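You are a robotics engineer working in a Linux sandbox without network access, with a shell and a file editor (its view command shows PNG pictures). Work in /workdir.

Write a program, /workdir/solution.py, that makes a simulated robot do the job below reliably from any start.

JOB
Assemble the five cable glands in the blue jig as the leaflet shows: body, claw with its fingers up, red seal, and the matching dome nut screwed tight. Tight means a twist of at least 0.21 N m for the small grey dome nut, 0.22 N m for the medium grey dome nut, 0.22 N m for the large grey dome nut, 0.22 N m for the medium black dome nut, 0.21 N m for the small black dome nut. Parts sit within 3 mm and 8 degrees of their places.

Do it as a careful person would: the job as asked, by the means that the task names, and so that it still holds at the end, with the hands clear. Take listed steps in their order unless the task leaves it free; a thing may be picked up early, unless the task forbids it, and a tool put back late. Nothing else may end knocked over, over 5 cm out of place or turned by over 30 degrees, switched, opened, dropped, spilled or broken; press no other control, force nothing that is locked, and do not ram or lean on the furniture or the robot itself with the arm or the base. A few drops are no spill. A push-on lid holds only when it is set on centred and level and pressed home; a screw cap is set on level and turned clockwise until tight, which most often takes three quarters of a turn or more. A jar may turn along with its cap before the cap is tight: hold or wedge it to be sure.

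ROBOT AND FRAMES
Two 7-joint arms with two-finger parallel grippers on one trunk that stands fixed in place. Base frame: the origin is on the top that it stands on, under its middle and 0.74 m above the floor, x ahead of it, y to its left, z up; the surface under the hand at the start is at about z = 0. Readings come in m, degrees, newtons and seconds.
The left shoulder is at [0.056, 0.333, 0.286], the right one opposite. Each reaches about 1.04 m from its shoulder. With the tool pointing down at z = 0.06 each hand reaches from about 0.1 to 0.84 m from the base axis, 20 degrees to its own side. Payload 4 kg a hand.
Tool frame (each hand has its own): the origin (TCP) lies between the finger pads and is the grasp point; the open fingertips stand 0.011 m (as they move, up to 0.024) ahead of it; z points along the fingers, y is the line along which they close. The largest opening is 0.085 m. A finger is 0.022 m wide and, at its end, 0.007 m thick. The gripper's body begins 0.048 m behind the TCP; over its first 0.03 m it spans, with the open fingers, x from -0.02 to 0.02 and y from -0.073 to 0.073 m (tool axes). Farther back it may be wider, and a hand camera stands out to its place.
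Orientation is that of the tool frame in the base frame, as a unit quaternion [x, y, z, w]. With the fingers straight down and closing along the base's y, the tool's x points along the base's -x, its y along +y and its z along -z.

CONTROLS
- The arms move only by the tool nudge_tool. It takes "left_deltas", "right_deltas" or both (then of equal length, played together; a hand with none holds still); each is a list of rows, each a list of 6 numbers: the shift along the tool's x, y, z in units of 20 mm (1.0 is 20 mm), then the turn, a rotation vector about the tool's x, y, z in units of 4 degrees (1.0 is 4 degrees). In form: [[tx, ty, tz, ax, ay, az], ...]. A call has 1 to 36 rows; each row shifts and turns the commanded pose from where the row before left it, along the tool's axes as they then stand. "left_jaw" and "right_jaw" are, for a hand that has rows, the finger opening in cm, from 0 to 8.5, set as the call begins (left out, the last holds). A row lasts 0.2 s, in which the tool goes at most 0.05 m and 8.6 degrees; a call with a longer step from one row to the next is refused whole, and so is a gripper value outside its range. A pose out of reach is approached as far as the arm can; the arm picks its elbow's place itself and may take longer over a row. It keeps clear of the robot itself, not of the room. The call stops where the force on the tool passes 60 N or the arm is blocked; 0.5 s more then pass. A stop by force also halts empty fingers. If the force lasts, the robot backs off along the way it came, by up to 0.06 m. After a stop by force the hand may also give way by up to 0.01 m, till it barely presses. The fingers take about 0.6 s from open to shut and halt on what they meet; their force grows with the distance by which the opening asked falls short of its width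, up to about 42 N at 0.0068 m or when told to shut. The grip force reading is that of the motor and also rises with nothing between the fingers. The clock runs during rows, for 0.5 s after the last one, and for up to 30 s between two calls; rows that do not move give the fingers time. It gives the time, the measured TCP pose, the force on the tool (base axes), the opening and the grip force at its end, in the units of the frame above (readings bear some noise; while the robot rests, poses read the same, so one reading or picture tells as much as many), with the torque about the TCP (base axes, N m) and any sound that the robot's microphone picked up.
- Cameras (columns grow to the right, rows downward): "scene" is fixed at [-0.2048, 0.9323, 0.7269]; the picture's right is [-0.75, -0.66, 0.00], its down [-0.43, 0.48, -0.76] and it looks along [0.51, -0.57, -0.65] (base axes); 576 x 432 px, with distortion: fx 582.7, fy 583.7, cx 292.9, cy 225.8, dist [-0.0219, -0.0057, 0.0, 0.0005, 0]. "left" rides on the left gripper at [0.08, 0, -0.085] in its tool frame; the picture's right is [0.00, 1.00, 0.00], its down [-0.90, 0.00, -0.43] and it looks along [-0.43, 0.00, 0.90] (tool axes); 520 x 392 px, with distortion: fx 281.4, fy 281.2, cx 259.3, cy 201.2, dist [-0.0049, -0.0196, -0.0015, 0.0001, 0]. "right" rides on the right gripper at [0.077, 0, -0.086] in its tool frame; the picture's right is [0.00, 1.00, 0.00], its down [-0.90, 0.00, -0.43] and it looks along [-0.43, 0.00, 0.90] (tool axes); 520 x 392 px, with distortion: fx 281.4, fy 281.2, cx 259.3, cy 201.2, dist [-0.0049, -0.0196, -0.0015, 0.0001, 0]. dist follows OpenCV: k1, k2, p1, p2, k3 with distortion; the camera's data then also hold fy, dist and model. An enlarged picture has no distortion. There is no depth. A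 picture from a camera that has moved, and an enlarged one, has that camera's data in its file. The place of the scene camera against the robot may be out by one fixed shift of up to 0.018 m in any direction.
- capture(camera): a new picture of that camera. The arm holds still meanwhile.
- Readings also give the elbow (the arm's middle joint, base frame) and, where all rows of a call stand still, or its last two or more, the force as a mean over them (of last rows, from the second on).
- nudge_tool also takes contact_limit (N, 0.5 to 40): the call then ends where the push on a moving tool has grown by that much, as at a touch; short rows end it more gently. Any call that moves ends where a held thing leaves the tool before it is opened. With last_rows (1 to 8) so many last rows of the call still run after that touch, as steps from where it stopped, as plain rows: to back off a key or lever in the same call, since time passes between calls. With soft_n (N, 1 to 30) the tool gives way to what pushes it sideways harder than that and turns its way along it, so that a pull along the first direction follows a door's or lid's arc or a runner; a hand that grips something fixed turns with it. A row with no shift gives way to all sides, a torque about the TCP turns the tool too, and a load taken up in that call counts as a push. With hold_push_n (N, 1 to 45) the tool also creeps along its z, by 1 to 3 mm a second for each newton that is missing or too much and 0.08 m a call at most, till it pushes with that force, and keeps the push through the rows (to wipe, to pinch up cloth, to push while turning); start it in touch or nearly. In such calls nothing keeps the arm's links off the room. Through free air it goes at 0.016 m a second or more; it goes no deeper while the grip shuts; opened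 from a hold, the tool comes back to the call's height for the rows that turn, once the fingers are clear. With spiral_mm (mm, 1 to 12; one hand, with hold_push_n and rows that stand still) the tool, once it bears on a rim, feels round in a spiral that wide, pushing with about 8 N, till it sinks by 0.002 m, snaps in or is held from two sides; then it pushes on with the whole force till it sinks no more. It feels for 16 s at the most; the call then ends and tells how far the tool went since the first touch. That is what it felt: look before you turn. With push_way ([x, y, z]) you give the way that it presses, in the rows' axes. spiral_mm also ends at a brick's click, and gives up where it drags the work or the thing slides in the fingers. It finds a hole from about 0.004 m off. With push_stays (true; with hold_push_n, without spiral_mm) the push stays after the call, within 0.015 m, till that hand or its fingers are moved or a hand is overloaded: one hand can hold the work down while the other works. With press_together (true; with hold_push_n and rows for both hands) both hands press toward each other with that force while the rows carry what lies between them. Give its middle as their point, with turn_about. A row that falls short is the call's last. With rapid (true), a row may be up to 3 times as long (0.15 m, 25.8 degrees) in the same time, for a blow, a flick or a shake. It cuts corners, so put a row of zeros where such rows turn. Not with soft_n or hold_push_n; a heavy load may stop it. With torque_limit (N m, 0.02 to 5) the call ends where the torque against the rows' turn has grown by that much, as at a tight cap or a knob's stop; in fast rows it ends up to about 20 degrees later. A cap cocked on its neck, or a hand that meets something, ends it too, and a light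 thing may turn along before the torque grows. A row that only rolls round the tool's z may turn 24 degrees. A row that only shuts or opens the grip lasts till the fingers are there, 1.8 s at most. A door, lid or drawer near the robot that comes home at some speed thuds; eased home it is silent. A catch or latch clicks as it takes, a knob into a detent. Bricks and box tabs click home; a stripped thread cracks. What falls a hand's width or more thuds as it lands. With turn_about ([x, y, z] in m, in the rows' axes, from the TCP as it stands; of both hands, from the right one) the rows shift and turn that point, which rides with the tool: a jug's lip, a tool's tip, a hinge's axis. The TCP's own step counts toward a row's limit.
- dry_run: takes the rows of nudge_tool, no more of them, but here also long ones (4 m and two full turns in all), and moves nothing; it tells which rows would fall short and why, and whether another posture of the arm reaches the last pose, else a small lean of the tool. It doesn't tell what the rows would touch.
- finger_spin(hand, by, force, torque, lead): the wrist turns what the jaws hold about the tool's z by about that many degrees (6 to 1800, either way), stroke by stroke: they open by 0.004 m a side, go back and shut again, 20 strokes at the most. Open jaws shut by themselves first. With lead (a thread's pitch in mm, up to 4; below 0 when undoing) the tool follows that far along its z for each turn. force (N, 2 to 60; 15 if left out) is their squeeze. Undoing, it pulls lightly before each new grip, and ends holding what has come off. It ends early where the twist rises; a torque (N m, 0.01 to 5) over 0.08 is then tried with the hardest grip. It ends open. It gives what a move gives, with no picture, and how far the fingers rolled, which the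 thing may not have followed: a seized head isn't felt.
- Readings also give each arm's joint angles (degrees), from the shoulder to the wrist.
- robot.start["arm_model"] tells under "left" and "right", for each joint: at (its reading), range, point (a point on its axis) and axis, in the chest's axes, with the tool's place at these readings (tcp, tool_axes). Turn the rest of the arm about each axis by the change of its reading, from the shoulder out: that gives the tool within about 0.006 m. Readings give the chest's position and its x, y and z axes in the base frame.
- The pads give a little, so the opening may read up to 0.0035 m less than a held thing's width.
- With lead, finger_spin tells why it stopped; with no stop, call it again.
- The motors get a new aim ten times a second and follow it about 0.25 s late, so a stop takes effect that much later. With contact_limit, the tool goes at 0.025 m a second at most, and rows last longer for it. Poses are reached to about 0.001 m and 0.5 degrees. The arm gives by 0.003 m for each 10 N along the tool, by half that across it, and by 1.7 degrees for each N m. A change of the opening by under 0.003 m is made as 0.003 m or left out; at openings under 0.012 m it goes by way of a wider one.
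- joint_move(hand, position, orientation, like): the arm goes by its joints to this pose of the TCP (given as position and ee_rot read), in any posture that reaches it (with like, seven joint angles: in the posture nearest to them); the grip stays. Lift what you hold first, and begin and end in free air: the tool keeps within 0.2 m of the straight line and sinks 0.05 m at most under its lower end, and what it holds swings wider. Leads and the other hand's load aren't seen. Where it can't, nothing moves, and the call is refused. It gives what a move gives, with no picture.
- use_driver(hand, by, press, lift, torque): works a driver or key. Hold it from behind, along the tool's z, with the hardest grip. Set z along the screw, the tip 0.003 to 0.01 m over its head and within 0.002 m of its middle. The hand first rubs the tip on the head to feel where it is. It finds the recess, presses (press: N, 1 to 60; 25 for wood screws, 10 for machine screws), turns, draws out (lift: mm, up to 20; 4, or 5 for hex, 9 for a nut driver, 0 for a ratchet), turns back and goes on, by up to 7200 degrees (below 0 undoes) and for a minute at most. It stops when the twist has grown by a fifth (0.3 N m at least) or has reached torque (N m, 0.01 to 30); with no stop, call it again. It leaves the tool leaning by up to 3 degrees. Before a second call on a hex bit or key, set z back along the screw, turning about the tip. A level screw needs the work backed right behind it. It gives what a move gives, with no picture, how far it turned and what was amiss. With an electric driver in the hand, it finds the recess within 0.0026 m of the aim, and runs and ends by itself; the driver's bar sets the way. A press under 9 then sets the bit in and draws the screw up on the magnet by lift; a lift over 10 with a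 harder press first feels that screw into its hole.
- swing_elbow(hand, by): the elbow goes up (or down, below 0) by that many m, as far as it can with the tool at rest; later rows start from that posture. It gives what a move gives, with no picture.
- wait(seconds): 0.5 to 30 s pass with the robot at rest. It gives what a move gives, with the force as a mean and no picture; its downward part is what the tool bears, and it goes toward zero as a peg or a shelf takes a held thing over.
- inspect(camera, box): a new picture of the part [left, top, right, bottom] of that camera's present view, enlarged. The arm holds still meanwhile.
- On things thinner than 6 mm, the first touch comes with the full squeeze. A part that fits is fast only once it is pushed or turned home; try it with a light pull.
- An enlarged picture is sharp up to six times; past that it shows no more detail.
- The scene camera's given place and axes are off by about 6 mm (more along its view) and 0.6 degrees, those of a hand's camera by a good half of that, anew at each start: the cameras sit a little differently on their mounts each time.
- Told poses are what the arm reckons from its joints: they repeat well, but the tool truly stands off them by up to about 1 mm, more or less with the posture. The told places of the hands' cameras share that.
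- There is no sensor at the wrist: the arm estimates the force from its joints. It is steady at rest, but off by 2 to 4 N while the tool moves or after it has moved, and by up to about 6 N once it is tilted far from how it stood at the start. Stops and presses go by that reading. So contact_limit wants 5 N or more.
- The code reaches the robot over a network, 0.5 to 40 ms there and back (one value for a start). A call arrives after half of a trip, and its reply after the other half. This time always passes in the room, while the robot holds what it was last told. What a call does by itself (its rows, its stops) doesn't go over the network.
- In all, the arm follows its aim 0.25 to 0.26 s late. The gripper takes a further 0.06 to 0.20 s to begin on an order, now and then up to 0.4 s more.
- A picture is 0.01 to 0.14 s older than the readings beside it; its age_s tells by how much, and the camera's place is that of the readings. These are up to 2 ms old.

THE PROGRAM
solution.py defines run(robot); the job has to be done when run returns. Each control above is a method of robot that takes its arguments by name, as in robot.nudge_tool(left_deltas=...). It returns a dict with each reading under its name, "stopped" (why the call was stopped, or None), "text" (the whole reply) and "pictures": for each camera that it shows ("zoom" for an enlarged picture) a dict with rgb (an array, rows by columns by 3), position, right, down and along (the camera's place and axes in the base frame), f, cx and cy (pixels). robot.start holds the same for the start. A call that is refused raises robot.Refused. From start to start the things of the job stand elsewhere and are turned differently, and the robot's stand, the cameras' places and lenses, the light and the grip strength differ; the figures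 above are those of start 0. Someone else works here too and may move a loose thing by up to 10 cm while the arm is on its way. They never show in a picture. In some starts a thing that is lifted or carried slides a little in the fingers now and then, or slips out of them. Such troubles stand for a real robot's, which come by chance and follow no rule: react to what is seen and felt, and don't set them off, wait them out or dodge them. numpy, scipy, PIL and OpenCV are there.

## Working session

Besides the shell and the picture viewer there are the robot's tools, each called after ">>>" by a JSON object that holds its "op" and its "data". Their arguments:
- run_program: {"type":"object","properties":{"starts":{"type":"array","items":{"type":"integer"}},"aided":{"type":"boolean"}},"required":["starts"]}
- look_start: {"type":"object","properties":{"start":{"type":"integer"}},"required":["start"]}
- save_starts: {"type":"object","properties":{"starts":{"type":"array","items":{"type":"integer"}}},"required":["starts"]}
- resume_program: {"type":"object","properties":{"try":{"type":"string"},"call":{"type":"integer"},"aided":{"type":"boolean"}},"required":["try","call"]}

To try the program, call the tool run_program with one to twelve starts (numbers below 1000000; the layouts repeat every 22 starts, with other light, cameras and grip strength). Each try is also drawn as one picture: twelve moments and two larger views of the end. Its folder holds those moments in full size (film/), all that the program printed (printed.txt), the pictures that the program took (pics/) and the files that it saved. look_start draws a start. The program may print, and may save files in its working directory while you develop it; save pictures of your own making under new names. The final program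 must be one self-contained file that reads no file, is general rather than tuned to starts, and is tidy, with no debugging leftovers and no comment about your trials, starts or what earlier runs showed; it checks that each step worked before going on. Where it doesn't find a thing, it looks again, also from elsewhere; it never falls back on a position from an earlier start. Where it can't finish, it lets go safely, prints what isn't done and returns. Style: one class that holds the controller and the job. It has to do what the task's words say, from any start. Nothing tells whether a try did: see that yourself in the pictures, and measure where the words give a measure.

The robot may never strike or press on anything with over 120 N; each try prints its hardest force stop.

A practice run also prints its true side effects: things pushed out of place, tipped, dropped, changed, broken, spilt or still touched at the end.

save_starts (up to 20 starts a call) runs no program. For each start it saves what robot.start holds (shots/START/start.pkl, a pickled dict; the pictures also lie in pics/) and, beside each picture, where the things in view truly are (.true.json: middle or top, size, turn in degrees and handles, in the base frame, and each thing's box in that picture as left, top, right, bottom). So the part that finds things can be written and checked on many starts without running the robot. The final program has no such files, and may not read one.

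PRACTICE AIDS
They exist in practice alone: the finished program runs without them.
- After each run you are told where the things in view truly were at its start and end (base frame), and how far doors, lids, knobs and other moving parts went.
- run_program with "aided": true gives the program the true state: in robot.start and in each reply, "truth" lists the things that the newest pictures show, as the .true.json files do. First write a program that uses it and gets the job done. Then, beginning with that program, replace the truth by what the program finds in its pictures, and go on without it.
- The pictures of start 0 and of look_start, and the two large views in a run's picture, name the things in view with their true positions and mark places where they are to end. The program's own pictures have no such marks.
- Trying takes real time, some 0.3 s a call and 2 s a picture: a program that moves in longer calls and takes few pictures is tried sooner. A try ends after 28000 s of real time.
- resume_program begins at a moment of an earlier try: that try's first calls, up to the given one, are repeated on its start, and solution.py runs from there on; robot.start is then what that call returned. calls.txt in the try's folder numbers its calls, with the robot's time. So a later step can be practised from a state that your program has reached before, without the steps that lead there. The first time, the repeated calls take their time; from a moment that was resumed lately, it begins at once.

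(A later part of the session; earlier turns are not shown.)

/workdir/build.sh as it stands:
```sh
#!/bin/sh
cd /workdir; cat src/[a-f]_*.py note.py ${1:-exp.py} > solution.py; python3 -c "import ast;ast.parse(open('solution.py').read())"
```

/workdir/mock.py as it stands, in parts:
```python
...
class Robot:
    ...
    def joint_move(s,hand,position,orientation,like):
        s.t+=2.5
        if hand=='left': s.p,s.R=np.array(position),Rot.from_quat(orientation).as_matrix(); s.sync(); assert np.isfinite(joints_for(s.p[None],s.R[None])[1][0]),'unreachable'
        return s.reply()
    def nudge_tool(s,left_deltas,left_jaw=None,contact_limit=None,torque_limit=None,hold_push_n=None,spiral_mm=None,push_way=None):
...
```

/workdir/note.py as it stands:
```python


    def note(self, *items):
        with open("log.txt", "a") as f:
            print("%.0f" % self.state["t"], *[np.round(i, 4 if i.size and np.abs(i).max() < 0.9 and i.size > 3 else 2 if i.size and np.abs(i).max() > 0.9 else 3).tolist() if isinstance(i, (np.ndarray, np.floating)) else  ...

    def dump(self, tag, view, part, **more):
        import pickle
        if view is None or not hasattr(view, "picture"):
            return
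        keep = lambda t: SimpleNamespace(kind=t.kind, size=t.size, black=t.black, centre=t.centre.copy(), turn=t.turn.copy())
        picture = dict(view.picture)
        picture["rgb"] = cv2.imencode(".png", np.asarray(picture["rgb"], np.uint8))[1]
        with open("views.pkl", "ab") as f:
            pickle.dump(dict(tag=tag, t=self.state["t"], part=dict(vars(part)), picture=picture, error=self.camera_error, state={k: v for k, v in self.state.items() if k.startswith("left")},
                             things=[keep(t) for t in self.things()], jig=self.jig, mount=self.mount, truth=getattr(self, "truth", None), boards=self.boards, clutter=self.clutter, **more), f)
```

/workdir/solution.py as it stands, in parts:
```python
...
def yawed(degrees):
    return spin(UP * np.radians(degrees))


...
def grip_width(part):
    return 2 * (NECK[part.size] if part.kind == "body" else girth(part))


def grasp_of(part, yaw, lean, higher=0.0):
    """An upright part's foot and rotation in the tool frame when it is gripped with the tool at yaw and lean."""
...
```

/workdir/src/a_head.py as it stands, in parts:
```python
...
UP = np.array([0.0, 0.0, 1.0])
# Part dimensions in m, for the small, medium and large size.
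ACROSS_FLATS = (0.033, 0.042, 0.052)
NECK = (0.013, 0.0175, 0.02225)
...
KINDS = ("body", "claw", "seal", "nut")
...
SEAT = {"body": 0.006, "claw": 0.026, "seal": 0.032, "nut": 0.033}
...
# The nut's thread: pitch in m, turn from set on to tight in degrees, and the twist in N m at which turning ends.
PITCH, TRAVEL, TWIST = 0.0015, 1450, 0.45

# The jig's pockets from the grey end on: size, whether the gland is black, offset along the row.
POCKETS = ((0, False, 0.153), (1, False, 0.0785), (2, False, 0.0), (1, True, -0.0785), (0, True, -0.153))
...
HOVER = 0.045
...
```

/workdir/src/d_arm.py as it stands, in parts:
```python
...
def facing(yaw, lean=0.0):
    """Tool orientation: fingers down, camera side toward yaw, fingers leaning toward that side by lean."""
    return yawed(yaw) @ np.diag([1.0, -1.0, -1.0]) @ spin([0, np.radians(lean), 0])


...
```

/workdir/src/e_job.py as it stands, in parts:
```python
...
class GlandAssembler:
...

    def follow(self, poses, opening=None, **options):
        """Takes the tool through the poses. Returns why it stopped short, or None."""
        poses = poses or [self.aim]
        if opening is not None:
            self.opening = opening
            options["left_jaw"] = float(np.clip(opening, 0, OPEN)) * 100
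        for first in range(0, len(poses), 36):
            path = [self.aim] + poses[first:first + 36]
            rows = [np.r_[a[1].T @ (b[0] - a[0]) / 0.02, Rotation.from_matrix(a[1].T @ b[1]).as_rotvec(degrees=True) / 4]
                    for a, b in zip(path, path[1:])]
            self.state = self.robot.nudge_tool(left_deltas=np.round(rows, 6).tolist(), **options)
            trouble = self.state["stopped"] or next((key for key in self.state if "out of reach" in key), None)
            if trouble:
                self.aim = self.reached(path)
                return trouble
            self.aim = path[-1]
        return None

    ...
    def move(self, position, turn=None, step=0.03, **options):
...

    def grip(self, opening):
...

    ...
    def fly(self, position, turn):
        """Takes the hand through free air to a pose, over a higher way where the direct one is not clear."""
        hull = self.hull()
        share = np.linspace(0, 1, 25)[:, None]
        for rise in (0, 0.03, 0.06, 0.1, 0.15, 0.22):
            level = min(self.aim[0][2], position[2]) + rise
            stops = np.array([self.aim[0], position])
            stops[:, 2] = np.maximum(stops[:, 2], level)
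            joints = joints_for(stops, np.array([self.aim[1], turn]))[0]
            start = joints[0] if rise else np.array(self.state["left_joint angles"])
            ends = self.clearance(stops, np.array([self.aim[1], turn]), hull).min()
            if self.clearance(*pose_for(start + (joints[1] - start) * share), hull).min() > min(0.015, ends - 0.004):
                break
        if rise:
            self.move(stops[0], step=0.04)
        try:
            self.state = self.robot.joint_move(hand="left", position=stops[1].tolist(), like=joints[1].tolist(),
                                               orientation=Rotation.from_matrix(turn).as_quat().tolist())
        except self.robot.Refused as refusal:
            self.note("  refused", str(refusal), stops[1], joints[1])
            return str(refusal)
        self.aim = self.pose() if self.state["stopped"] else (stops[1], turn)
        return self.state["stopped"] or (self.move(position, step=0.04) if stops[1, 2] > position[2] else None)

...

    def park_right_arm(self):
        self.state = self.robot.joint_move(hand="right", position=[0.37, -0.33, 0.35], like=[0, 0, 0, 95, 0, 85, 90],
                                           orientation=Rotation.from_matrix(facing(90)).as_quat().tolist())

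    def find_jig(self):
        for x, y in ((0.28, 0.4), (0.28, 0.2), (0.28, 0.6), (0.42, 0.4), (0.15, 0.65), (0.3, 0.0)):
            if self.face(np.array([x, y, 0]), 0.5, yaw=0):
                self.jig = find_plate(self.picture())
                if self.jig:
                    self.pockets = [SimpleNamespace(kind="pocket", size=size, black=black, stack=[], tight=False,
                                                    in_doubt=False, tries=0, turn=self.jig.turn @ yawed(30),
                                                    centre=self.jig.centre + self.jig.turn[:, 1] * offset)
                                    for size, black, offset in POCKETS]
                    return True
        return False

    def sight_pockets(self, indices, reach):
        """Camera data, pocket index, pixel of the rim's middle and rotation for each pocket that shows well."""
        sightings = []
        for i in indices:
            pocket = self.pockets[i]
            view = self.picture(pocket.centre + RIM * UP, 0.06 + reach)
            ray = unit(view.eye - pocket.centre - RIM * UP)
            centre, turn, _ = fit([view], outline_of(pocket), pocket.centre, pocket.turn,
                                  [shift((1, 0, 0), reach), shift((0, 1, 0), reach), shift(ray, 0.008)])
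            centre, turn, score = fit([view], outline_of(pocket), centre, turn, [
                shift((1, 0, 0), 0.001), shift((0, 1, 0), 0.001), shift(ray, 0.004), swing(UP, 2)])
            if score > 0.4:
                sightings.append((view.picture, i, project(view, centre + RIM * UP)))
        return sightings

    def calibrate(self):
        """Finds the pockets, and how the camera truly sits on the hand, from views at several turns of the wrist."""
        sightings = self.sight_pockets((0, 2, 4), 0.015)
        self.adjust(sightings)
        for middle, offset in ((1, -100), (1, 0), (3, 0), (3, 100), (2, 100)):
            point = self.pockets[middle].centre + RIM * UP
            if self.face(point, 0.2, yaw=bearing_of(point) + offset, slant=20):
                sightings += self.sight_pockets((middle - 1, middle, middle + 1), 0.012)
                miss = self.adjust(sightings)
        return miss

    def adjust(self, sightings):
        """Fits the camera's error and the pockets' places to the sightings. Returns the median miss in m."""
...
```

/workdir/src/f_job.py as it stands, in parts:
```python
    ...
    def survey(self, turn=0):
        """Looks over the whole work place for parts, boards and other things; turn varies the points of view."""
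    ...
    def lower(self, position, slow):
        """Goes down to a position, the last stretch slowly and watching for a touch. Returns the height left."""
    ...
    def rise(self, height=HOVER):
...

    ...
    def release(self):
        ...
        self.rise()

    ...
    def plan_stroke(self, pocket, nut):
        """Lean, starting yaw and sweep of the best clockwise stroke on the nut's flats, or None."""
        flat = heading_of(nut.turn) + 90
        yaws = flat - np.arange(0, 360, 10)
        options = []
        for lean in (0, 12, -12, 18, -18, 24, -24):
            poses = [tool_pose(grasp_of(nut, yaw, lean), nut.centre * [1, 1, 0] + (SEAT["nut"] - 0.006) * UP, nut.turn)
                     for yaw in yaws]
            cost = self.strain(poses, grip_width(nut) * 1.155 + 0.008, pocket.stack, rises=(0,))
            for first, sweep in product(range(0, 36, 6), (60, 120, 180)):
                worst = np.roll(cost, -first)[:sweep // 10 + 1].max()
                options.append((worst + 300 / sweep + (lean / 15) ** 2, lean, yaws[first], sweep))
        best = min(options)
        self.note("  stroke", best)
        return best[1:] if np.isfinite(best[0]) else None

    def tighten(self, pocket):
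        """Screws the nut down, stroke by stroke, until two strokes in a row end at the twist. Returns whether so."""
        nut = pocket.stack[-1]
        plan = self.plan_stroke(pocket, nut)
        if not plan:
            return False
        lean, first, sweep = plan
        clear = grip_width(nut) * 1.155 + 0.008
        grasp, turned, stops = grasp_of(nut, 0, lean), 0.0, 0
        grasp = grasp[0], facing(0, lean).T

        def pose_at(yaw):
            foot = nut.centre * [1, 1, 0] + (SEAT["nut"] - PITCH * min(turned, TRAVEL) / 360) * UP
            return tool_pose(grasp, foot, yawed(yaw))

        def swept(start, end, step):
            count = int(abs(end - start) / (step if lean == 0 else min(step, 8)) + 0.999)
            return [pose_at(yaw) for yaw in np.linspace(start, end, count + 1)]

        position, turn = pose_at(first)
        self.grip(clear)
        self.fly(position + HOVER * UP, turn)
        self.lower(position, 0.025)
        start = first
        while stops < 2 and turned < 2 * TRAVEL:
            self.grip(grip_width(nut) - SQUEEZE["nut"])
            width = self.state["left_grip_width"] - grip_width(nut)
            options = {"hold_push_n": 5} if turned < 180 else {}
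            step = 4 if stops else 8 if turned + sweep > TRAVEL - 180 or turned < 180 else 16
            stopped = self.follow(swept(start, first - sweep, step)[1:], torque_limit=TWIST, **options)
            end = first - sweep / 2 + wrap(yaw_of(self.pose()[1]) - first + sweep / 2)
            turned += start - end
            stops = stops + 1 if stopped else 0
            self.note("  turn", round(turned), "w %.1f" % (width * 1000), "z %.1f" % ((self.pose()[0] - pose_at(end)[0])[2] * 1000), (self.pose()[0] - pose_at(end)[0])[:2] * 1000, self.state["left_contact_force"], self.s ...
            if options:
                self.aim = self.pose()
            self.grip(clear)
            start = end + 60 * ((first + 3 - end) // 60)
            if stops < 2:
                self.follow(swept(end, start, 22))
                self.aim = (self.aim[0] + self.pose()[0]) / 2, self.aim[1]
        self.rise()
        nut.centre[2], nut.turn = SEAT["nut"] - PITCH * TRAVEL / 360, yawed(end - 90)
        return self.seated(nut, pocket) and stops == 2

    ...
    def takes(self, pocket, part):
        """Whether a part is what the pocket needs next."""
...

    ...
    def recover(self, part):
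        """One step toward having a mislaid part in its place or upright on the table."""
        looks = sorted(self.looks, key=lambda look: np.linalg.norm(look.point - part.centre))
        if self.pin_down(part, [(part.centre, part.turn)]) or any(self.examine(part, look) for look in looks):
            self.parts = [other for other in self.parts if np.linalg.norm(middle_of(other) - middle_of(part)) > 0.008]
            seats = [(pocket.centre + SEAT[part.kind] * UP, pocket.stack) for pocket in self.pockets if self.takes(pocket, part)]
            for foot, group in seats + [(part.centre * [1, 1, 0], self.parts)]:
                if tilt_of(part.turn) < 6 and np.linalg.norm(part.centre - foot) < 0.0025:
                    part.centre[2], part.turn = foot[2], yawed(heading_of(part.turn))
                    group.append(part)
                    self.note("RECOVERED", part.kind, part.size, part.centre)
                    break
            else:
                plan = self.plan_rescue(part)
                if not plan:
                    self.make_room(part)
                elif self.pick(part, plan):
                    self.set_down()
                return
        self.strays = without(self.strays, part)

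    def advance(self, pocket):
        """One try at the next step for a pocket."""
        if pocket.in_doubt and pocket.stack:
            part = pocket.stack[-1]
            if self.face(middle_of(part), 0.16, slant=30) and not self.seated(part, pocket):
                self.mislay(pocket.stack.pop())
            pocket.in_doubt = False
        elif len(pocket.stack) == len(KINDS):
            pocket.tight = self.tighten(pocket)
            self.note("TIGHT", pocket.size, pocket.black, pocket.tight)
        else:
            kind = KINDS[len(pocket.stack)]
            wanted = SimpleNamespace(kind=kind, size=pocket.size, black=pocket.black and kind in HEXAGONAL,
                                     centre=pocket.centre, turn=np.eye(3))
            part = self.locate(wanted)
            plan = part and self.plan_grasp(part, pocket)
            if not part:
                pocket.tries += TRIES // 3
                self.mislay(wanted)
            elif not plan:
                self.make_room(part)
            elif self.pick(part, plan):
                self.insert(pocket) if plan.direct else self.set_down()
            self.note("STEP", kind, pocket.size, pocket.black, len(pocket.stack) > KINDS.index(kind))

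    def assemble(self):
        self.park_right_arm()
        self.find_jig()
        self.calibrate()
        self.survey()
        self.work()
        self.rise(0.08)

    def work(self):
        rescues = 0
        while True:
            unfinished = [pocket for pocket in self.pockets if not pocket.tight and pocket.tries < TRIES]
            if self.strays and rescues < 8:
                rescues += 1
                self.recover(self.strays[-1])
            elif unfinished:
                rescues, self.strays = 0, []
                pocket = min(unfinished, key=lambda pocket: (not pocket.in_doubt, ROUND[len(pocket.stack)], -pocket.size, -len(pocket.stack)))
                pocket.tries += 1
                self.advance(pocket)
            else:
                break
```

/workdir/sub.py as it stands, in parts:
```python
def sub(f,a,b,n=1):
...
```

```bash
cd /workdir; cat src/c_find.py; cat mock.py; cat sm.sh
```

```text
# ---------------------------------------------------------------- finding parts

def grid(low, high, z, pitch):
    """Points on a level plane; rows run along x, columns along y."""
    x, y = np.meshgrid(np.arange(low[0], high[0], pitch), np.arange(low[1], high[1], pitch), indexing="ij")
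    return np.dstack([x, y, np.full(x.shape, z)])


def flatten(view, points):
    """The picture's colours at the points of a grid, and where it shows them."""
    pixels = project(view, points)
    pitch = np.linalg.norm(points[0, 0] - points[0, 1])
    shrink = pitch * view.focus[0] / np.linalg.norm(view.eye - points.mean((0, 1)))
    rgb = cv2.GaussianBlur(view.rgb, (0, 0), 0.4 * shrink) if shrink > 1.3 else view.rgb
    local = (points - view.eye) @ view.axes.T
    return sample(rgb, pixels), in_picture(view, pixels) & (local[..., 1] < CLEAR_OF_FINGERS * local[..., 2])


def footprint(view, z):
    height, width = view.rgb.shape[:2]
    corners = on_plane(view, np.array([[0, 0], [width, 0], [0, height], [width, height]], float), z)[:, :2]
    return corners.min(0), corners.max(0)


@lru_cache(maxsize=None)
def stock_contour(kind, size, bearing, slant, slits=False):
    a, b = np.radians(bearing), np.radians(slant)
    return contour(kind, size, 0.3 * np.array([np.cos(a) * np.sin(b), np.sin(a) * np.sin(b), np.cos(b)]), 0.002, slits)


def quick_contour(kind, size, centre, turn, eye):
    """Contour in the base frame for a part at centre with rotation turn, from a stock of viewing angles."""
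    local = turn.T @ (eye - centre)
    bearing = np.degrees(np.arctan2(local[1], local[0]))
    slant = 5 * round(np.degrees(np.arctan2(np.hypot(*local[:2]), local[2])) / 5)
    rest = wrap(bearing, 60) if kind in HEXAGONAL else 0
    points, tangents = stock_contour(kind, size, 10 * round(rest / 10), slant)
    turn = turn @ yawed(bearing - rest)
    return centre + points @ turn.T, tangents @ turn.T


def top_circles(kind, size):
    return {"body": (NECK[size], BORE[size]), "claw": (RING[size], RING[size] - 0.003),
            "seal": (RING[size],), "nut": (HOLE[size],)}[kind]


def circle_candidates(view):
    """Yields kind, size and foot point wherever the top circles of an upright part seem to show."""
    z, pitch = 0.02, 0.0007
    points = grid(*footprint(view, z), z, pitch)
    rgb, valid = flatten(view, points)
    field = edge_field(rgb, valid)[0] * cv2.erode(valid.astype(np.uint8), np.ones((5, 5)))[..., None]
    row, column = np.mgrid[-36:37, -36:37]
    distance, angle = np.hypot(row, column) * pitch, np.arctan2(row, column)
    for kind, size in product(KINDS, range(3)):
        scale = (view.eye[2] - z) / (view.eye[2] - HEIGHT[kind])
        weight = sum(np.exp(-((distance - r * scale) / 0.0005) ** 2) for r in top_circles(kind, size))
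        weight /= weight.sum()
        score = sum(cv2.filter2D(field[..., i], -1, (weight * wave(2 * angle)).astype(np.float32),
                                 borderType=cv2.BORDER_CONSTANT) for i, wave in enumerate((np.cos, np.sin)))
        peaks = np.argwhere((score > 0.42) & (score == cv2.dilate(score, np.ones((9, 9)))))
        for i, j in sorted(peaks, key=lambda at: -score[tuple(at)])[:12]:
            top = view.eye + (points[i, j] - view.eye) / scale
            yield kind, size, top * [1, 1, 0]


def top_colour(view, kind, size, centre, turn):
    flat = ACROSS_FLATS[size] / 2
    radius = {"body": (NECK[size] + BORE[size]) / 2, "claw": RING[size] - 0.0015,
              "seal": RING[size] - 0.003, "nut": (HOLE[size] + flat - DOME) / 2}[kind]
    rim = centre + circle(radius, HEIGHT[kind], 0.001)[0] @ turn.T
    return np.quantile(sample(view.rgb, project(view, rim)), 0.65, axis=0)


def hue_of(rgb, table):
    """Red and blue share of colours, taken against the grey of the table."""
    r, g, b = np.moveaxis((rgb + 4) / (table + 4), -1, 0)
    return np.log(r / g), np.log(b / r)


def table_colour(view, centre):
    around = np.vstack([circle(r, 0, 0.004)[0] for r in (0.04, 0.05, 0.06, 0.07)]) + centre * [1, 1, 0]
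    pixels = project(view, around)
    colours = sample(view.rgb, pixels)[in_picture(view, pixels)]
    plain = colours.max(1) < 1.45 * colours.min(1) + 4
    return np.median(colours[plain] if plain.sum() > 20 else view.rgb.reshape(-1, 3), axis=0)


def find_parts(view):
    """Upright parts on the table that the picture shows in full."""
    shifts = np.array([(x, y, 0) for x in (-7e-4, 0, 7e-4) for y in (-7e-4, 0, 7e-4)])[:, None]
    found = []
    for kind, size, centre in circle_candidates(view):
        table = table_colour(view, centre)
        colour = top_colour(view, kind, size, centre, np.eye(3))
        red, blue = hue_of(colour, table)
        shade = np.log((colour.mean() + 1) / (table.mean() + 1))
        if (red > 0.5) != (kind == "seal") or blue > 0.6 or kind == "claw" and shade < 0:
            continue
        best = (-1,)
        for yaw in range(0, 60 if kind in HEXAGONAL else 1, 5):
            points, tangents = quick_contour(kind, size, centre, yawed(yaw), view.eye)
            pixels, normals = edge_normals(view, points + shifts, tangents)
            scores = edge_response(view, pixels, normals).mean(1)
            best = max(best, (scores.max(), yaw, int(scores.argmax()), len(points), in_picture(view, pixels).all()))
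        score, yaw, nudge, count, whole = best
        centre = centre + shifts[nudge, 0]
        gaps = kind == "claw" and finger_gaps(view, size, centre, np.eye(3), [(RING[size] - 0.0015, HEIGHT[kind])]) > 0.1
        if score > 0.4 and gaps == (kind == "claw"):
            found.append(SimpleNamespace(
                kind=kind, size=size, black=bool(kind in HEXAGONAL and shade < -0.1), centre=centre,
                turn=yawed(yaw), score=score, whole=whole,
                evidence=score + 0.1 * gaps + 0.04 * np.log(count) - 0.5 * np.linalg.norm(view.eye - centre)))
    kept = []
    for part in sorted(found, key=lambda p: -p.evidence):
        if not any(overlap(part, other) for other in kept):
            kept.append(part)
    return [part for part in kept if part.whole]


def changes(rgb, before):
    """Where a picture differs from an earlier one of the same view, widened by a few pixels."""
    now, then = (np.sqrt(cv2.GaussianBlur(image, (0, 0), 1) + 6) for image in (rgb, before))
    beyond = np.maximum(now - cv2.dilate(then, np.ones((5, 5))), cv2.erode(then, np.ones((5, 5))) - now)
    return cv2.dilate((beyond.max(2) > 0.6).astype(np.uint8), np.ones((11, 11)))


def attitudes(kind, size):
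    """Yields rotations of a part in all attitudes, each with its edges (from its middle) as seen from above."""
    for slant in range(0, 181, 15):
        count = max(1, round(20 * np.sin(np.radians(slant))))
        for bearing in np.unique(np.linspace(0, period_of(kind, size), 3 if count > 1 else 6, endpoint=False)):
            points, tangents = stock_contour(kind, size, bearing, slant, slits=True)
            for heading in np.arange(count) * 360 / count:
                turn = yawed(heading) @ spin([0, -np.radians(slant), 0]) @ yawed(-bearing)
                yield turn, (points - HEIGHT[kind] / 2 * UP) @ turn.T, tangents @ turn.T


def likely_poses(view, part, point, cells, pitch):
    """Foot points and rotations, best first, at which a part may lie with its middle about as high as a point near it.

    The picture is laid out so that a part keeps its shape all over it, and matched with the part in every attitude.
    """
    height = view.eye[2] - point[2]
    offset = (point - view.eye)[:2]
    middle = unit(offset) * height * np.arcsinh(np.linalg.norm(offset) / height)
    chart = grid(middle - cells * pitch / 2, middle + (cells - 0.5) * pitch / 2, 0, pitch)
    points = view.eye - height * UP + unit(chart) * height * np.sinh(np.linalg.norm(chart, axis=-1, keepdims=True) / height)
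    rgb, valid = flatten(view, points)
    field = edge_field(rgb, valid)[0] * (valid * sample(view.unexplained, project(view, points)))[..., None]
    field = cv2.GaussianBlur(field.astype(np.float32), (0, 0), 0.0008 / pitch)
    spectrum, matches = fft2(field[..., 0] + 1j * field[..., 1]), []
    for turn, edges, tangents in attitudes(part.kind, part.size):
        places = np.rint(edges[:, :2] / (1 - edges[:, 2:] / height) / pitch).astype(int) % cells
        kernel = np.zeros((cells, cells), np.complex64)
        np.add.at(kernel, tuple(places.T), (unit(tangents[:, :2]) @ [1, -1j]) ** 2 / len(edges))
        score = ifft2(spectrum * fft2(kernel).conj()).real
        spot = points[np.unravel_index(score.argmax(), score.shape)]
        turn = spin(np.cross(UP, unit(view.eye - spot))) @ turn
        matches.append((score.max(), spot - HEIGHT[part.kind] / 2 * turn[:, 2], turn))
    return [match[1:] for match in sorted(matches, key=lambda match: -match[0])]


def distinct(poses, part, count):
    """The first poses of a part that differ from one another in place or attitude."""
    kept = []
    for pose in poses:
        if len(kept) < count and not any(np.linalg.norm(pose[0] - other[0]) < HEIGHT[part.kind]
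                                         and pose[1][:, 2] @ other[1][:, 2] > 0.93 for other in kept):
            kept.append(pose)
    return kept


def fit_freely(views, part, centre, turn, eye):
    """Fits a part in all its freedoms, from a pose that is about right as seen from eye."""
    outline, half = outline_of(part, 0.0015, slits=True), HEIGHT[part.kind] / 2
    ray = unit(eye - centre - half * turn[:, 2])
    across = unit(np.cross(ray, [1, 0, 0]))
    sides = across, np.cross(ray, across)
    centre, turn, _ = fit(views, outline, centre, turn, [shift(ray, 0.03 if len(views) > 1 else 0.018)])
    centre, turn, _ = fit(views, outline, centre, turn, [shift(side, 0.002) for side in sides] + [swing(ray, 12, half * turn[:, 2])])
    roll = [swing(turn[:, 2], min(20, period_of(part.kind, part.size) / 2))] * (part.kind != "seal")
    centre, turn, _ = fit(views, outline, centre, turn, [swing(axis, 12, half * turn[:, 2]) for axis in turn.T[:2]] + roll)
    centre, turn, score = fit(views, outline, centre, turn, [shift(axis, 0.001) for axis in np.eye(3)]
                              + [swing(axis, 4, half * turn[:, 2]) for axis in turn.T[:2 + len(roll)]])
    shown = len(shown_edges(views[-1], outline, centre, turn)[0]) / max(len(outline(turn.T @ (views[-1].eye - centre))[0]), 1)
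    return centre, turn, score * min(shown / 0.5, 1)


def flipped(part, centre, turn):
    return centre + HEIGHT[part.kind] * turn[:, 2], turn * [1, -1, -1]


def girth(part):
    return RING[part.size] if part.kind in ("claw", "seal") else ACROSS_FLATS[part.size] / 2


def overlap(part, other):
    return np.linalg.norm((part.centre - other.centre)[:2]) < 0.8 * (girth(part) + girth(other))


def without(things, *gone):
    return [thing for thing in things if not any(thing is other for other in gone)]


def blobs(mask):
    count, labels = cv2.connectedComponents(mask)
    return [labels == label for label in range(1, count)]


def find_furniture(views, jig, parts):
    """Big bright things round the jig: leaflet boards as boxes in the jig's frame, and the rest as columns."""
    local = grid((-0.3, -0.6), (0.36, 0.45), 0, 0.003)
    points, seen, bright = jig.centre + local @ jig.turn.T, 0, 0
    for view in views:
        rgb, valid = flatten(view, points)
        near = valid & (abs(local[..., 0]) < 0.17) & (abs(local[..., 1]) < 0.3)
        if near.sum() > 1000:
            seen, bright = seen + valid, bright + (valid & (rgb.mean(2) > 1.55 * np.median(rgb[near].mean(1))))
    share = bright / np.maximum(seen, 1)
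    for part in parts:
        share *= np.linalg.norm(points - part.centre, axis=-1) > girth(part) + 0.008
    mask = cv2.morphologyEx((share > 0.6).astype(np.uint8), cv2.MORPH_CLOSE, np.ones((5, 5)))
    fronts = mask * np.roll((share < 0.15) & (seen > 0), 4, 0) * (local[..., 0] > 0.1)
    fronts = cv2.morphologyEx(fronts.astype(np.uint8), cv2.MORPH_CLOSE, np.ones((1, 15)))
    boards, clutter = [], []
    for blob in blobs(cv2.morphologyEx(fronts, cv2.MORPH_OPEN, np.ones((1, 41)))):
        low, high = local[blob].min(0), local[blob].max(0)
        boards.append((low - [0.003, 0.006, 1], np.array([low[0] + BOARD_DEPTH, high[1] + 0.006, BOARD_HEIGHT])))
    for blob in blobs(mask):
        middle, radius = cv2.minEnclosingCircle(points[blob][:, :2].astype(np.float32))
        if 0.05 < radius < 0.1 and blob.sum() * 0.003 ** 2 > 1.3 * radius ** 2:
            clutter.append((np.array(middle), radius, 0.03))
    return boards, clutter


def find_plate(view):
    """Middle of the pocket row and rotation of the jig (x away from its labels), or None."""
    pitch = 0.002
    low, high = footprint(view, 0.008)
    points = grid(np.maximum(low, view.eye[:2] - 0.5), np.minimum(high, view.eye[:2] + 0.5), 0.008, pitch)
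    rgb, valid = flatten(view, points)
    table = np.median(rgb[valid], axis=0)
    blue = cv2.morphologyEx(((hue_of(rgb, table)[1] > 0.55) & valid).astype(np.uint8), cv2.MORPH_CLOSE, np.ones((3, 3)))
    count, labels = cv2.connectedComponents(blue)
    for label in np.argsort(-np.bincount(labels.ravel())[1:])[:4] + 1:
        spots = points[labels == label][:, :2]
        if len(spots) * pitch ** 2 < 0.018:
            break
        corners = cv2.boxPoints(cv2.minAreaRect(spots.astype(np.float32)))
        across, along = sorted((corners[1] - corners[0], corners[2] - corners[1]), key=np.linalg.norm)
        if 0.07 < np.linalg.norm(across) < 0.11 and 0.35 < np.linalg.norm(along) < 0.45:
            centre, turn = np.r_[corners.mean(0), 0], spin(UP * np.arctan2(across[1], across[0]))
            local = (points - centre) @ turn
            strip = (abs(local[..., 1]) < 0.18) & (abs(abs(local[..., 0]) - 0.033) < 0.005)
            if rgb[strip & (local[..., 0] > 0)][:, 0].mean() > rgb[strip & (local[..., 0] < 0)][:, 0].mean():
                turn = turn @ yawed(180)
            return SimpleNamespace(centre=centre + 0.004 * turn[:, 0], turn=turn)
    return None
"""Kinematic stand-in for the robot with vision replaced by the truth; only for catching logic errors."""
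import sys, json, glob, time, os, traceback
import numpy as np
from types import SimpleNamespace as NS
from scipy.spatial.transform import Rotation as Rot
import dev
S={}; exec(compile(open('/workdir/solution.py').read(),'/workdir/solution.py','exec'),S); globals().update({k:v for k,v in S.items() if not k.startswith('__')})
JIG=json.load(open('/workdir/jigs.json'))
def layout(s):
    J=np.r_[JIG[str(s)],0]; P=[NS(kind=t.kind,size=t.size,black=t.black,centre=np.r_[t.xy,0],turn=yawed(t.yaw)) for t in dev.truth(s)]
    if os.path.exists(f'/workdir/layouts/{s}.json'):
        P=[NS(kind=k,size=z,black=b,centre=np.r_[x,y,0],turn=yawed(a)) for k,z,b,x,y,a in json.load(open(f'/workdir/layouts/{s}.json'))]
    rng=np.random.default_rng(s)
    for kind in HEIGHT:
        need=[(z,b and kind in HEXAGONAL) for z,b,_ in POCKETS]
        for p in P:
            if p.kind==kind: need.remove((p.size,p.black))
        for z,b in need:
            while True:
                c=J+[rng.uniform(-0.25,0.16),rng.uniform(-0.28,0.28),0]
                if (abs(c-J)[0]>0.08 or abs(c-J)[1]>0.24) and all(np.linalg.norm(c-p.centre)>0.06 for p in P) and robot_gap(c[None])[0]>0.04: break
            P.append(NS(kind=kind,size=z,black=b,centre=c,turn=yawed(rng.uniform(0,60))))
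    return J,P
class Robot:
    class Refused(Exception): pass
    def __init__(s,start):
        s.J,s.parts=layout(start); s.p=np.array([0.2067,0.7817,0.306]); s.R=facing(180); s.w=0.085; s.t=0; s.held=None; s.calls=0; s.pics=0; s.nut=None; s.start={}
    def reply(s,stopped=None):
        s.calls+=1
        q,c=joints_for(s.p[None],s.R[None])
        return {'t':s.t,'left_position':s.p.tolist(),'left_ee_rot':Rot.from_matrix(s.R).as_quat().tolist(),'left_grip_width':s.w,'left_gripper_force':20,'left_joint angles':q[0].tolist(),'stopped':stopped,'left_contact_force':[0,0,0],'left_ft_torque':[0,0,0],'text':''}
    def wait(s,seconds): s.t+=seconds; return s.reply()
    def pic(s):
        s.pics+=1; s.t+=0.3
        return dict(rgb=np.zeros((392,520,3),'u1')[:392,:520],position=s.p+s.R@[0.08,0,-0.085],right=s.R[:,1],down=s.R@[-0.903,0,-0.43],along=s.R@[-0.43,0,0.903],f=281.4,cx=259.3,cy=201.2)
    def capture(s,camera): return {'pictures':{'left':s.pic()}}
    def inspect(s,camera,box):
        assert 0<=box[0]<box[2]<=520 and 0<=box[1]<box[3]<=392, box
        p=s.pic(); k=520/(box[2]-box[0]); p.update(f=281.4*k,cx=(259.3-box[0])*k,cy=(201.2-box[1])*k); return {'pictures':{'zoom':p}}
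    def sync(s):
        if s.held: s.held.centre,s.held.turn=s.p+s.R@s.g[0],s.R@s.g[1]
    def joint_move(s,hand,position,orientation,like):
        s.t+=2.5
        if hand=='left': s.p,s.R=np.array(position),Rot.from_quat(orientation).as_matrix(); s.sync(); assert np.isfinite(joints_for(s.p[None],s.R[None])[1][0]),'unreachable'
        return s.reply()
    def nudge_tool(s,left_deltas,left_jaw=None,contact_limit=None,torque_limit=None,hold_push_n=None,spiral_mm=None,push_way=None):
        assert 1<=len(left_deltas)<=36; s.t+=0.5
        if left_jaw is not None:
            w=left_jaw/100; assert 0<=w<=0.085; s.t+=0.6
            if w>s.w:
                if s.held:
                    p=s.held; on=abs(p.centre-s.J)[0]<0.01 and abs(p.centre-s.J)[1]<0.17
                    p.centre=p.centre*[1,1,0]+UP*(SEAT[p.kind] if on else 0)
                s.held=None; s.w=w
            else:
                tip=s.p+s.R[:,2]*0.02; near=[p for p in s.parts if np.linalg.norm(p.centre+UP*(TIP[p.kind]+0.004)-tip)<0.016 and w<grip_width(p)]
                if near:
                    s.held=p=max(near,key=grip_width); s.w=grip_width(p); s.g=s.R.T@(p.centre-s.p),s.R.T@p.turn
                else: s.w=w
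        for r in np.array(left_deltas):
            d,a=r[:3]*0.02,r[3:]*4
            assert np.linalg.norm(d)<=0.05 and np.linalg.norm(a)<=(24 if np.abs(r[:5]).max()<1e-5 else 8.6),r
            s.p=s.p+s.R@d; s.R=s.R@spin(np.radians(a)); s.t+=max(0.2,np.linalg.norm(d)/0.025 if contact_limit else 0); s.sync()
            if not np.isfinite(joints_for(s.p[None],s.R[None])[1][0]): print('   out of reach',s.p.round(3),joints_for(s.p[None],s.R[None])[0].round())
            if torque_limit and s.held:
                s.held.turned=getattr(s.held,'turned',0)+np.linalg.norm(a)
                if s.held.turned>1465: return s.reply('twist')
        return s.reply()
def play(start):
    r=Robot(start); G=S['GlandAssembler']
    def view(picture,error=np.zeros(6)):
        v=make_camera(picture,error); v.picture=picture; v.rgb=picture['rgb']; v.hidden=lambda p:0; return v
    S['make_view']=view
    S['fit']=lambda views,outline,centre,turn,freedoms:(views[0].hidden(centre[None]+[[0,0,0.01]]),(centre.copy(),turn.copy(),0.8))[1]
    S['traced']=lambda *a:None
    S['find_plate']=lambda v:NS(centre=r.J,turn=np.eye(3))
    S['find_parts']=lambda v:[NS(kind=p.kind,size=p.size,black=p.black,centre=p.centre.copy(),turn=p.turn.copy(),score=0.8,evidence=3,whole=True,distance=np.linalg.norm(v.eye-p.centre)) for p in r.parts if p.centre[2]<0.001 and in_picture(v,project(v,p.centre[None]),25)[0]]
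    S['find_furniture']=lambda *a:([(np.array([0.208,-0.208,-1]),np.array([0.41,0.235,0.27])),(np.array([0.176,-0.6,-1]),np.array([0.38,-0.358,0.27]))],[(r.J[:2]+[-0.018,-0.378],0.077,0.03)])
    if os.path.exists('log.txt'): os.remove('log.txt')
    t=time.time(); S['run'](r); L=open('log.txt').read()
    print(start,'placed',sum(p.centre[2]>0.001 for p in r.parts),'tight',sum(getattr(p,'turned',0)>1465 for p in r.parts),'t',round(r.t),'calls',r.calls,'pics',r.pics,'staged',L.count('set down'),'cpu',round(time.time()-t),[l for l in L.split('\n') if 'MISLAID' in l or 'joints' in l],flush=True)
if __name__=='__main__':
    os.makedirs('/tmp/mock%s'%sys.argv[1],exist_ok=True); os.chdir('/tmp/mock%s'%sys.argv[1])
    for a in sys.argv[1:]:
        try: play(int(a))
        except Exception: print(a,traceback.format_exc()[-900:])
#!/bin/sh
for d in runs/$1_start*; do echo "$(basename $d): tight $(grep -c 'TIGHT.*True$' $d/log.txt) fail $(grep -c 'STEP.*False$' $d/log.txt) setdown $(grep -c 'set down' $d/log.txt) mislaid $(grep -c MISLAID $d/log.txt) slips $(grep -c 'left the tool' $d/log.txt) rescue $(grep -c rescue $d/log.txt) t $(tail -1 $d/log.txt | cut -d' ' -f1)"; done
```

```bash
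cd /workdir; cp -r src src_028pre; cat > /tmp/ed.py <<'EOF'
from sub import sub
E='src/e_job.py'; F='src/f_job.py'; H='src/a_head.py'
sub(E,'''            self.state = self.robot.nudge_tool(left_deltas=np.round(rows, 6).tolist(), **options)
            trouble =''','''            refusal = self.command(self.robot.nudge_tool, left_deltas=np.round(rows, 6).tolist(), **options)
            if refusal:
                return refusal
            trouble =''')
sub(E,'''    def follow(self, poses''','''    def command(self, control, **arguments):
        """Calls a control and keeps its readings. Returns the reason if the call is refused, else None."""
        try:
            self.state = control(**arguments)
        except self.robot.Refused as refusal:
            self.note("  REFUSED", str(refusal), arguments)
            return str(refusal) or "refused"
        return None

    def follow(self, poses''')
sub(E,'''        if rise:
            self.move(stops[0], step=0.04)
        try:
            self.state = self.robot.joint_move(hand="left", position=stops[1].tolist(), like=joints[1].tolist(),
                                               orientation=Rotation.from_matrix(turn).as_quat().tolist())
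        except self.robot.Refused as refusal:
            self.note("  refused", str(refusal), stops[1], joints[1])
            return str(refusal)
''','''        if rise:
            self.move(stops[0], step=0.04)
        refusal = self.command(self.robot.joint_move, hand="left", position=stops[1].tolist(), like=joints[1].tolist(),
                               orientation=Rotation.from_matrix(turn).as_quat().tolist())
        if refusal:
            return refusal
''')
sub(E,'''        """Takes the hand through free air to a pose, over a higher way where the direct one is not clear."""''',
'''        """Takes the hand through free air to a pose, higher up where need be. Returns why it stopped short, or None."""''')
sub(E,'''    def park_right_arm(self):
        self.state = self.robot.joint_move(hand="right", position=[0.37, -0.33, 0.35], like=[0, 0, 0, 95, 0, 85, 90],
                                           orientation=Rotation.from_matrix(facing(90)).as_quat().tolist())
''','''    def park_right_arm(self):
        """Takes the right hand over to its own side. Returns whether it is there."""
        for height in (0.35, 0.42):
            self.command(self.robot.joint_move, hand="right", position=[0.37, -0.33, height], like=[0, 0, 0, 95, 0, 85, 90],
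                         orientation=Rotation.from_matrix(facing(90)).as_quat().tolist())
            if self.state["right_position"][1] < -0.25:
                return True
        return False
''')
sub(E,'''    def find_jig(self):
        for x, y in ((0.28, 0.4), (0.28, 0.2), (0.28, 0.6), (0.42, 0.4), (0.15, 0.65), (0.3, 0.0)):
''','''    def find_jig(self):
        """Looks for the jig from one place after another, and measures it. Returns whether that worked."""
        for x, y in ((0.28, 0.4), (0.28, 0.2), (0.28, 0.6), (0.42, 0.4), (0.15, 0.65), (0.3, 0.0)):
''')
sub(E,'''                                    for size, black, offset in POCKETS]
                    return True
        return False
''','''                                    for size, black, offset in POCKETS]
                    if self.calibrate():
                        return True
                    self.jig, self.pockets, self.camera_error = None, [], np.zeros(6)
        return False
''')
sub(E,'''        """Camera data, pocket index, pixel of the rim's middle and rotation for each pocket that shows well."""''',
'''        """The picture, the pocket's index and the pixel of its rim's middle, for each pocket that shows well."""''')
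sub(E,'''        """Finds the pockets, and how the camera truly sits on the hand, from views at several turns of the wrist."""
        sightings = self.sight_pockets((0, 2, 4), 0.015)
        self.adjust(sightings)
''','''        """Finds the pockets and how the camera sits on the hand, from views at several turns. Returns whether they agree."""
        sightings = self.sight_pockets((0, 2, 4), 0.015)
        if not sightings:
            return False
        miss = self.adjust(sightings)
''')
sub(E,'''                miss = self.adjust(sightings)
        return miss
''','''                miss = self.adjust(sightings)
        self.note("calibrated", len(sightings), "%.2f" % (miss * 1000))
        return len(sightings) >= 9 and miss < 0.0008
''')
sub(F,'''        self.grip(clear)
        self.fly(position + HOVER * UP, turn)
        self.lower(position, 0.025)
''','''        self.grip(clear)
        if self.fly(position + HOVER * UP, turn) or self.lower(position, 0.025) > 0.003:
            self.rise()
            return False
''')
sub(F,'''            pocket.tight = self.tighten(pocket)
''','''            pocket.tight = self.tighten(pocket)
            pocket.in_doubt = not pocket.tight
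''')
sub(F,'''    def assemble(self):
        self.park_right_arm()
        self.find_jig()
        self.calibrate()
        self.survey()
        self.work()
        self.rise(0.08)

    def work(self):
        rescues = 0
''','''    def work(self):
        """Serves the pockets, mislaid parts first, until each gland is tight or has had all its tries."""
        rescues = 0
''')
s=open(F).read().rstrip('\n')+'''

    def undone(self):
        """What is left to do, in words."""
        for pocket in self.pockets:
            if not pocket.tight:
                missing = ", ".join(KINDS[len(pocket.stack):])
                yield (f"the {SIZES[pocket.size]} {'black' if pocket.black else 'grey'} gland "
                       + (f"lacks its {missing}" if missing else "is not screwed tight"))

    def assemble(self):
        """Does the whole job, takes the hand clear and prints what is not done."""
        if not self.park_right_arm():
            undone = ["no gland is assembled: the right arm could not be moved out of the way"]
        elif not self.find_jig():
            undone = ["no gland is assembled: the jig's pockets were not found"]
        else:
            try:
                self.survey()
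                self.work()
            except (self.robot.Refused, ValueError, np.linalg.LinAlgError) as error:
                self.note("CRASH", __import__("traceback").format_exc())
                print("Stopped early:", error)
                self.let_go()
            self.rise(0.08)
            undone = list(self.undone())
        print("Not done: " + "; ".join(undone) + "." if undone else "All five glands are assembled and tight.")

    def let_go(self):
        """Lowers a held part until it rests on something, and opens the fingers."""
        if self.held:
            self.lower(self.aim[0] * [1, 1, 0], 0.08)
            self.release()
'''
open(F,'w').write(s)
sub(H,'''ACROSS_FLATS =''','''SIZES = ("small", "medium", "large")
ACROSS_FLATS =''')
EOF
python3 /tmp/ed.py 2>&1 || (cp /tmp/ed.py ed_tmp.py; python3 ed_tmp.py); cat sub.py; sed -i "s/'text':''}/'text':'','right_position':[0.37,-0.33,0.35]}/" mock.py; grep -c "def command" src/e_job.py
```

```text
def sub(f,a,b,n=1):
    s=open(f).read(); assert s.count(a)>=1,(f,a); assert n is None or s.count(a)==n,(f,a,s.count(a)); open(f,'w').write(s.replace(a,b))
1
```

```bash
cd /workdir; rm -f ed_tmp.py; cat > ed.py <<'EOF'
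from sub import sub
E='src/e_job.py'; F='src/f_job.py'; H='src/a_head.py'
sub(F,'''        grasp, turned, stops = grasp_of(nut, 0, lean), 0.0, 0
        grasp = grasp[0], facing(0, lean).T
''','''        grasp = grasp_of(nut, 0, lean)[0], facing(0, lean).T
        turned, stops = (SEAT["nut"] - nut.centre[2]) / PITCH * 360, 0
''')
sub(F,'''            seats = [(pocket.centre + SEAT[part.kind] * UP, pocket.stack) for pocket in self.pockets if self.takes(pocket, part)]
''','''            height = np.clip(part.centre[2], SEAT[part.kind] - SINK * (part.kind == "nut"), SEAT[part.kind])
            seats = [(pocket.centre + height * UP, pocket.stack) for pocket in self.pockets if self.takes(pocket, part)]
''')
sub(F,'''nut.centre * [1, 1, 0] + (SEAT["nut"] - 0.006) * UP, nut.turn)''','''nut.centre * [1, 1, 0] + (SEAT["nut"] - SINK) * UP, nut.turn)''')
sub(F,'''        nut.centre[2], nut.turn = SEAT["nut"] - PITCH * TRAVEL / 360, yawed(end - 90)''','''        nut.centre[2], nut.turn = SEAT["nut"] - SINK, yawed(end - 90)''')
sub(H,'''PITCH, TRAVEL, TWIST = 0.0015, 1450, 0.45
''','''PITCH, TRAVEL, TWIST = 0.0015, 1450, 0.45
SINK = PITCH * TRAVEL / 360
''')
sub(F,'''            width = self.state["left_grip_width"] - grip_width(nut)
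''','''            width = self.state["left_grip_width"] - grip_width(nut)  # DEV
''')
EOF
python3 ed.py; cat > exp.py <<'EOF'


class Spy:
    def __init__(self, robot):
        self.robot, self.truth = robot, None

    def __getattr__(self, name):
        return getattr(self.robot, name)

    def inspect(self, **k):
        r = self.robot.inspect(**k)
        self.truth = r.get("truth")
        return r


class Logged(GlandAssembler):
    truth = property(lambda self: self.robot.truth)


def run(robot):
    Logged(Spy(robot)).assemble()
EOF
cat > final.py <<'EOF'
"""Builds the stripped solution.py."""
import glob, re, ast
lines = "".join(open(f).read() for f in sorted(glob.glob("/workdir/src/[a-f]_*.py"))).split("\n")
kept = [l for l in lines if not re.match(r"\s*self\.(note|dump)\(", l) and not l.rstrip().endswith("# DEV")]
text = "\n".join(kept).rstrip("\n") + "\n\n\ndef run(robot):\n    GlandAssembler(robot).assemble()\n"
ast.parse(text)
open("/workdir/solution.py", "w").write(text)
EOF
./build.sh; (python3 mock.py 1 2 13 & python3 mock.py 3 4 8; wait)
```

```text
All five glands are assembled and tight.
1 placed 20 tight 5 t 1052 calls 532 pics 193 staged 2 cpu 12 []
All five glands are assembled and tight.
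3 placed 20 tight 5 t 1071 calls 540 pics 198 staged 3 cpu 13 []
All five glands are assembled and tight.
2 placed 20 tight 5 t 999 calls 515 pics 194 staged 2 cpu 12 []
All five glands are assembled and tight.
4 placed 20 tight 5 t 998 calls 514 pics 193 staged 2 cpu 13 []
All five glands are assembled and tight.
13 placed 20 tight 5 t 1096 calls 546 pics 193 staged 2 cpu 13 []
All five glands are assembled and tight.
8 placed 20 tight 5 t 1076 calls 544 pics 198 staged 3 cpu 14 []
```

```bash
cd /workdir; ./build.sh; cp -r src src_028; tail -25 solution.py; ls runs | tail -5
```

```text
        picture["rgb"] = cv2.imencode(".png", np.asarray(picture["rgb"], np.uint8))[1]
        with open("views.pkl", "ab") as f:
            pickle.dump(dict(tag=tag, t=self.state["t"], part=dict(vars(part)), picture=picture, error=self.camera_error, state={k: v for k, v in self.state.items() if k.startswith("left")},
                             things=[keep(t) for t in self.things()], jig=self.jig, mount=self.mount, truth=getattr(self, "truth", None), boards=self.boards, clutter=self.clutter, **more), f)


class Spy:
    def __init__(self, robot):
        self.robot, self.truth = robot, None

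    def __getattr__(self, name):
        return getattr(self.robot, name)

    def inspect(self, **k):
        r = self.robot.inspect(**k)
        self.truth = r.get("truth")
        return r


class Logged(GlandAssembler):
    truth = property(lambda self: self.robot.truth)


def run(robot):
    Logged(Spy(robot)).assemble()
026_start28
027_start26
027_start27
027_start28
027_start31
```

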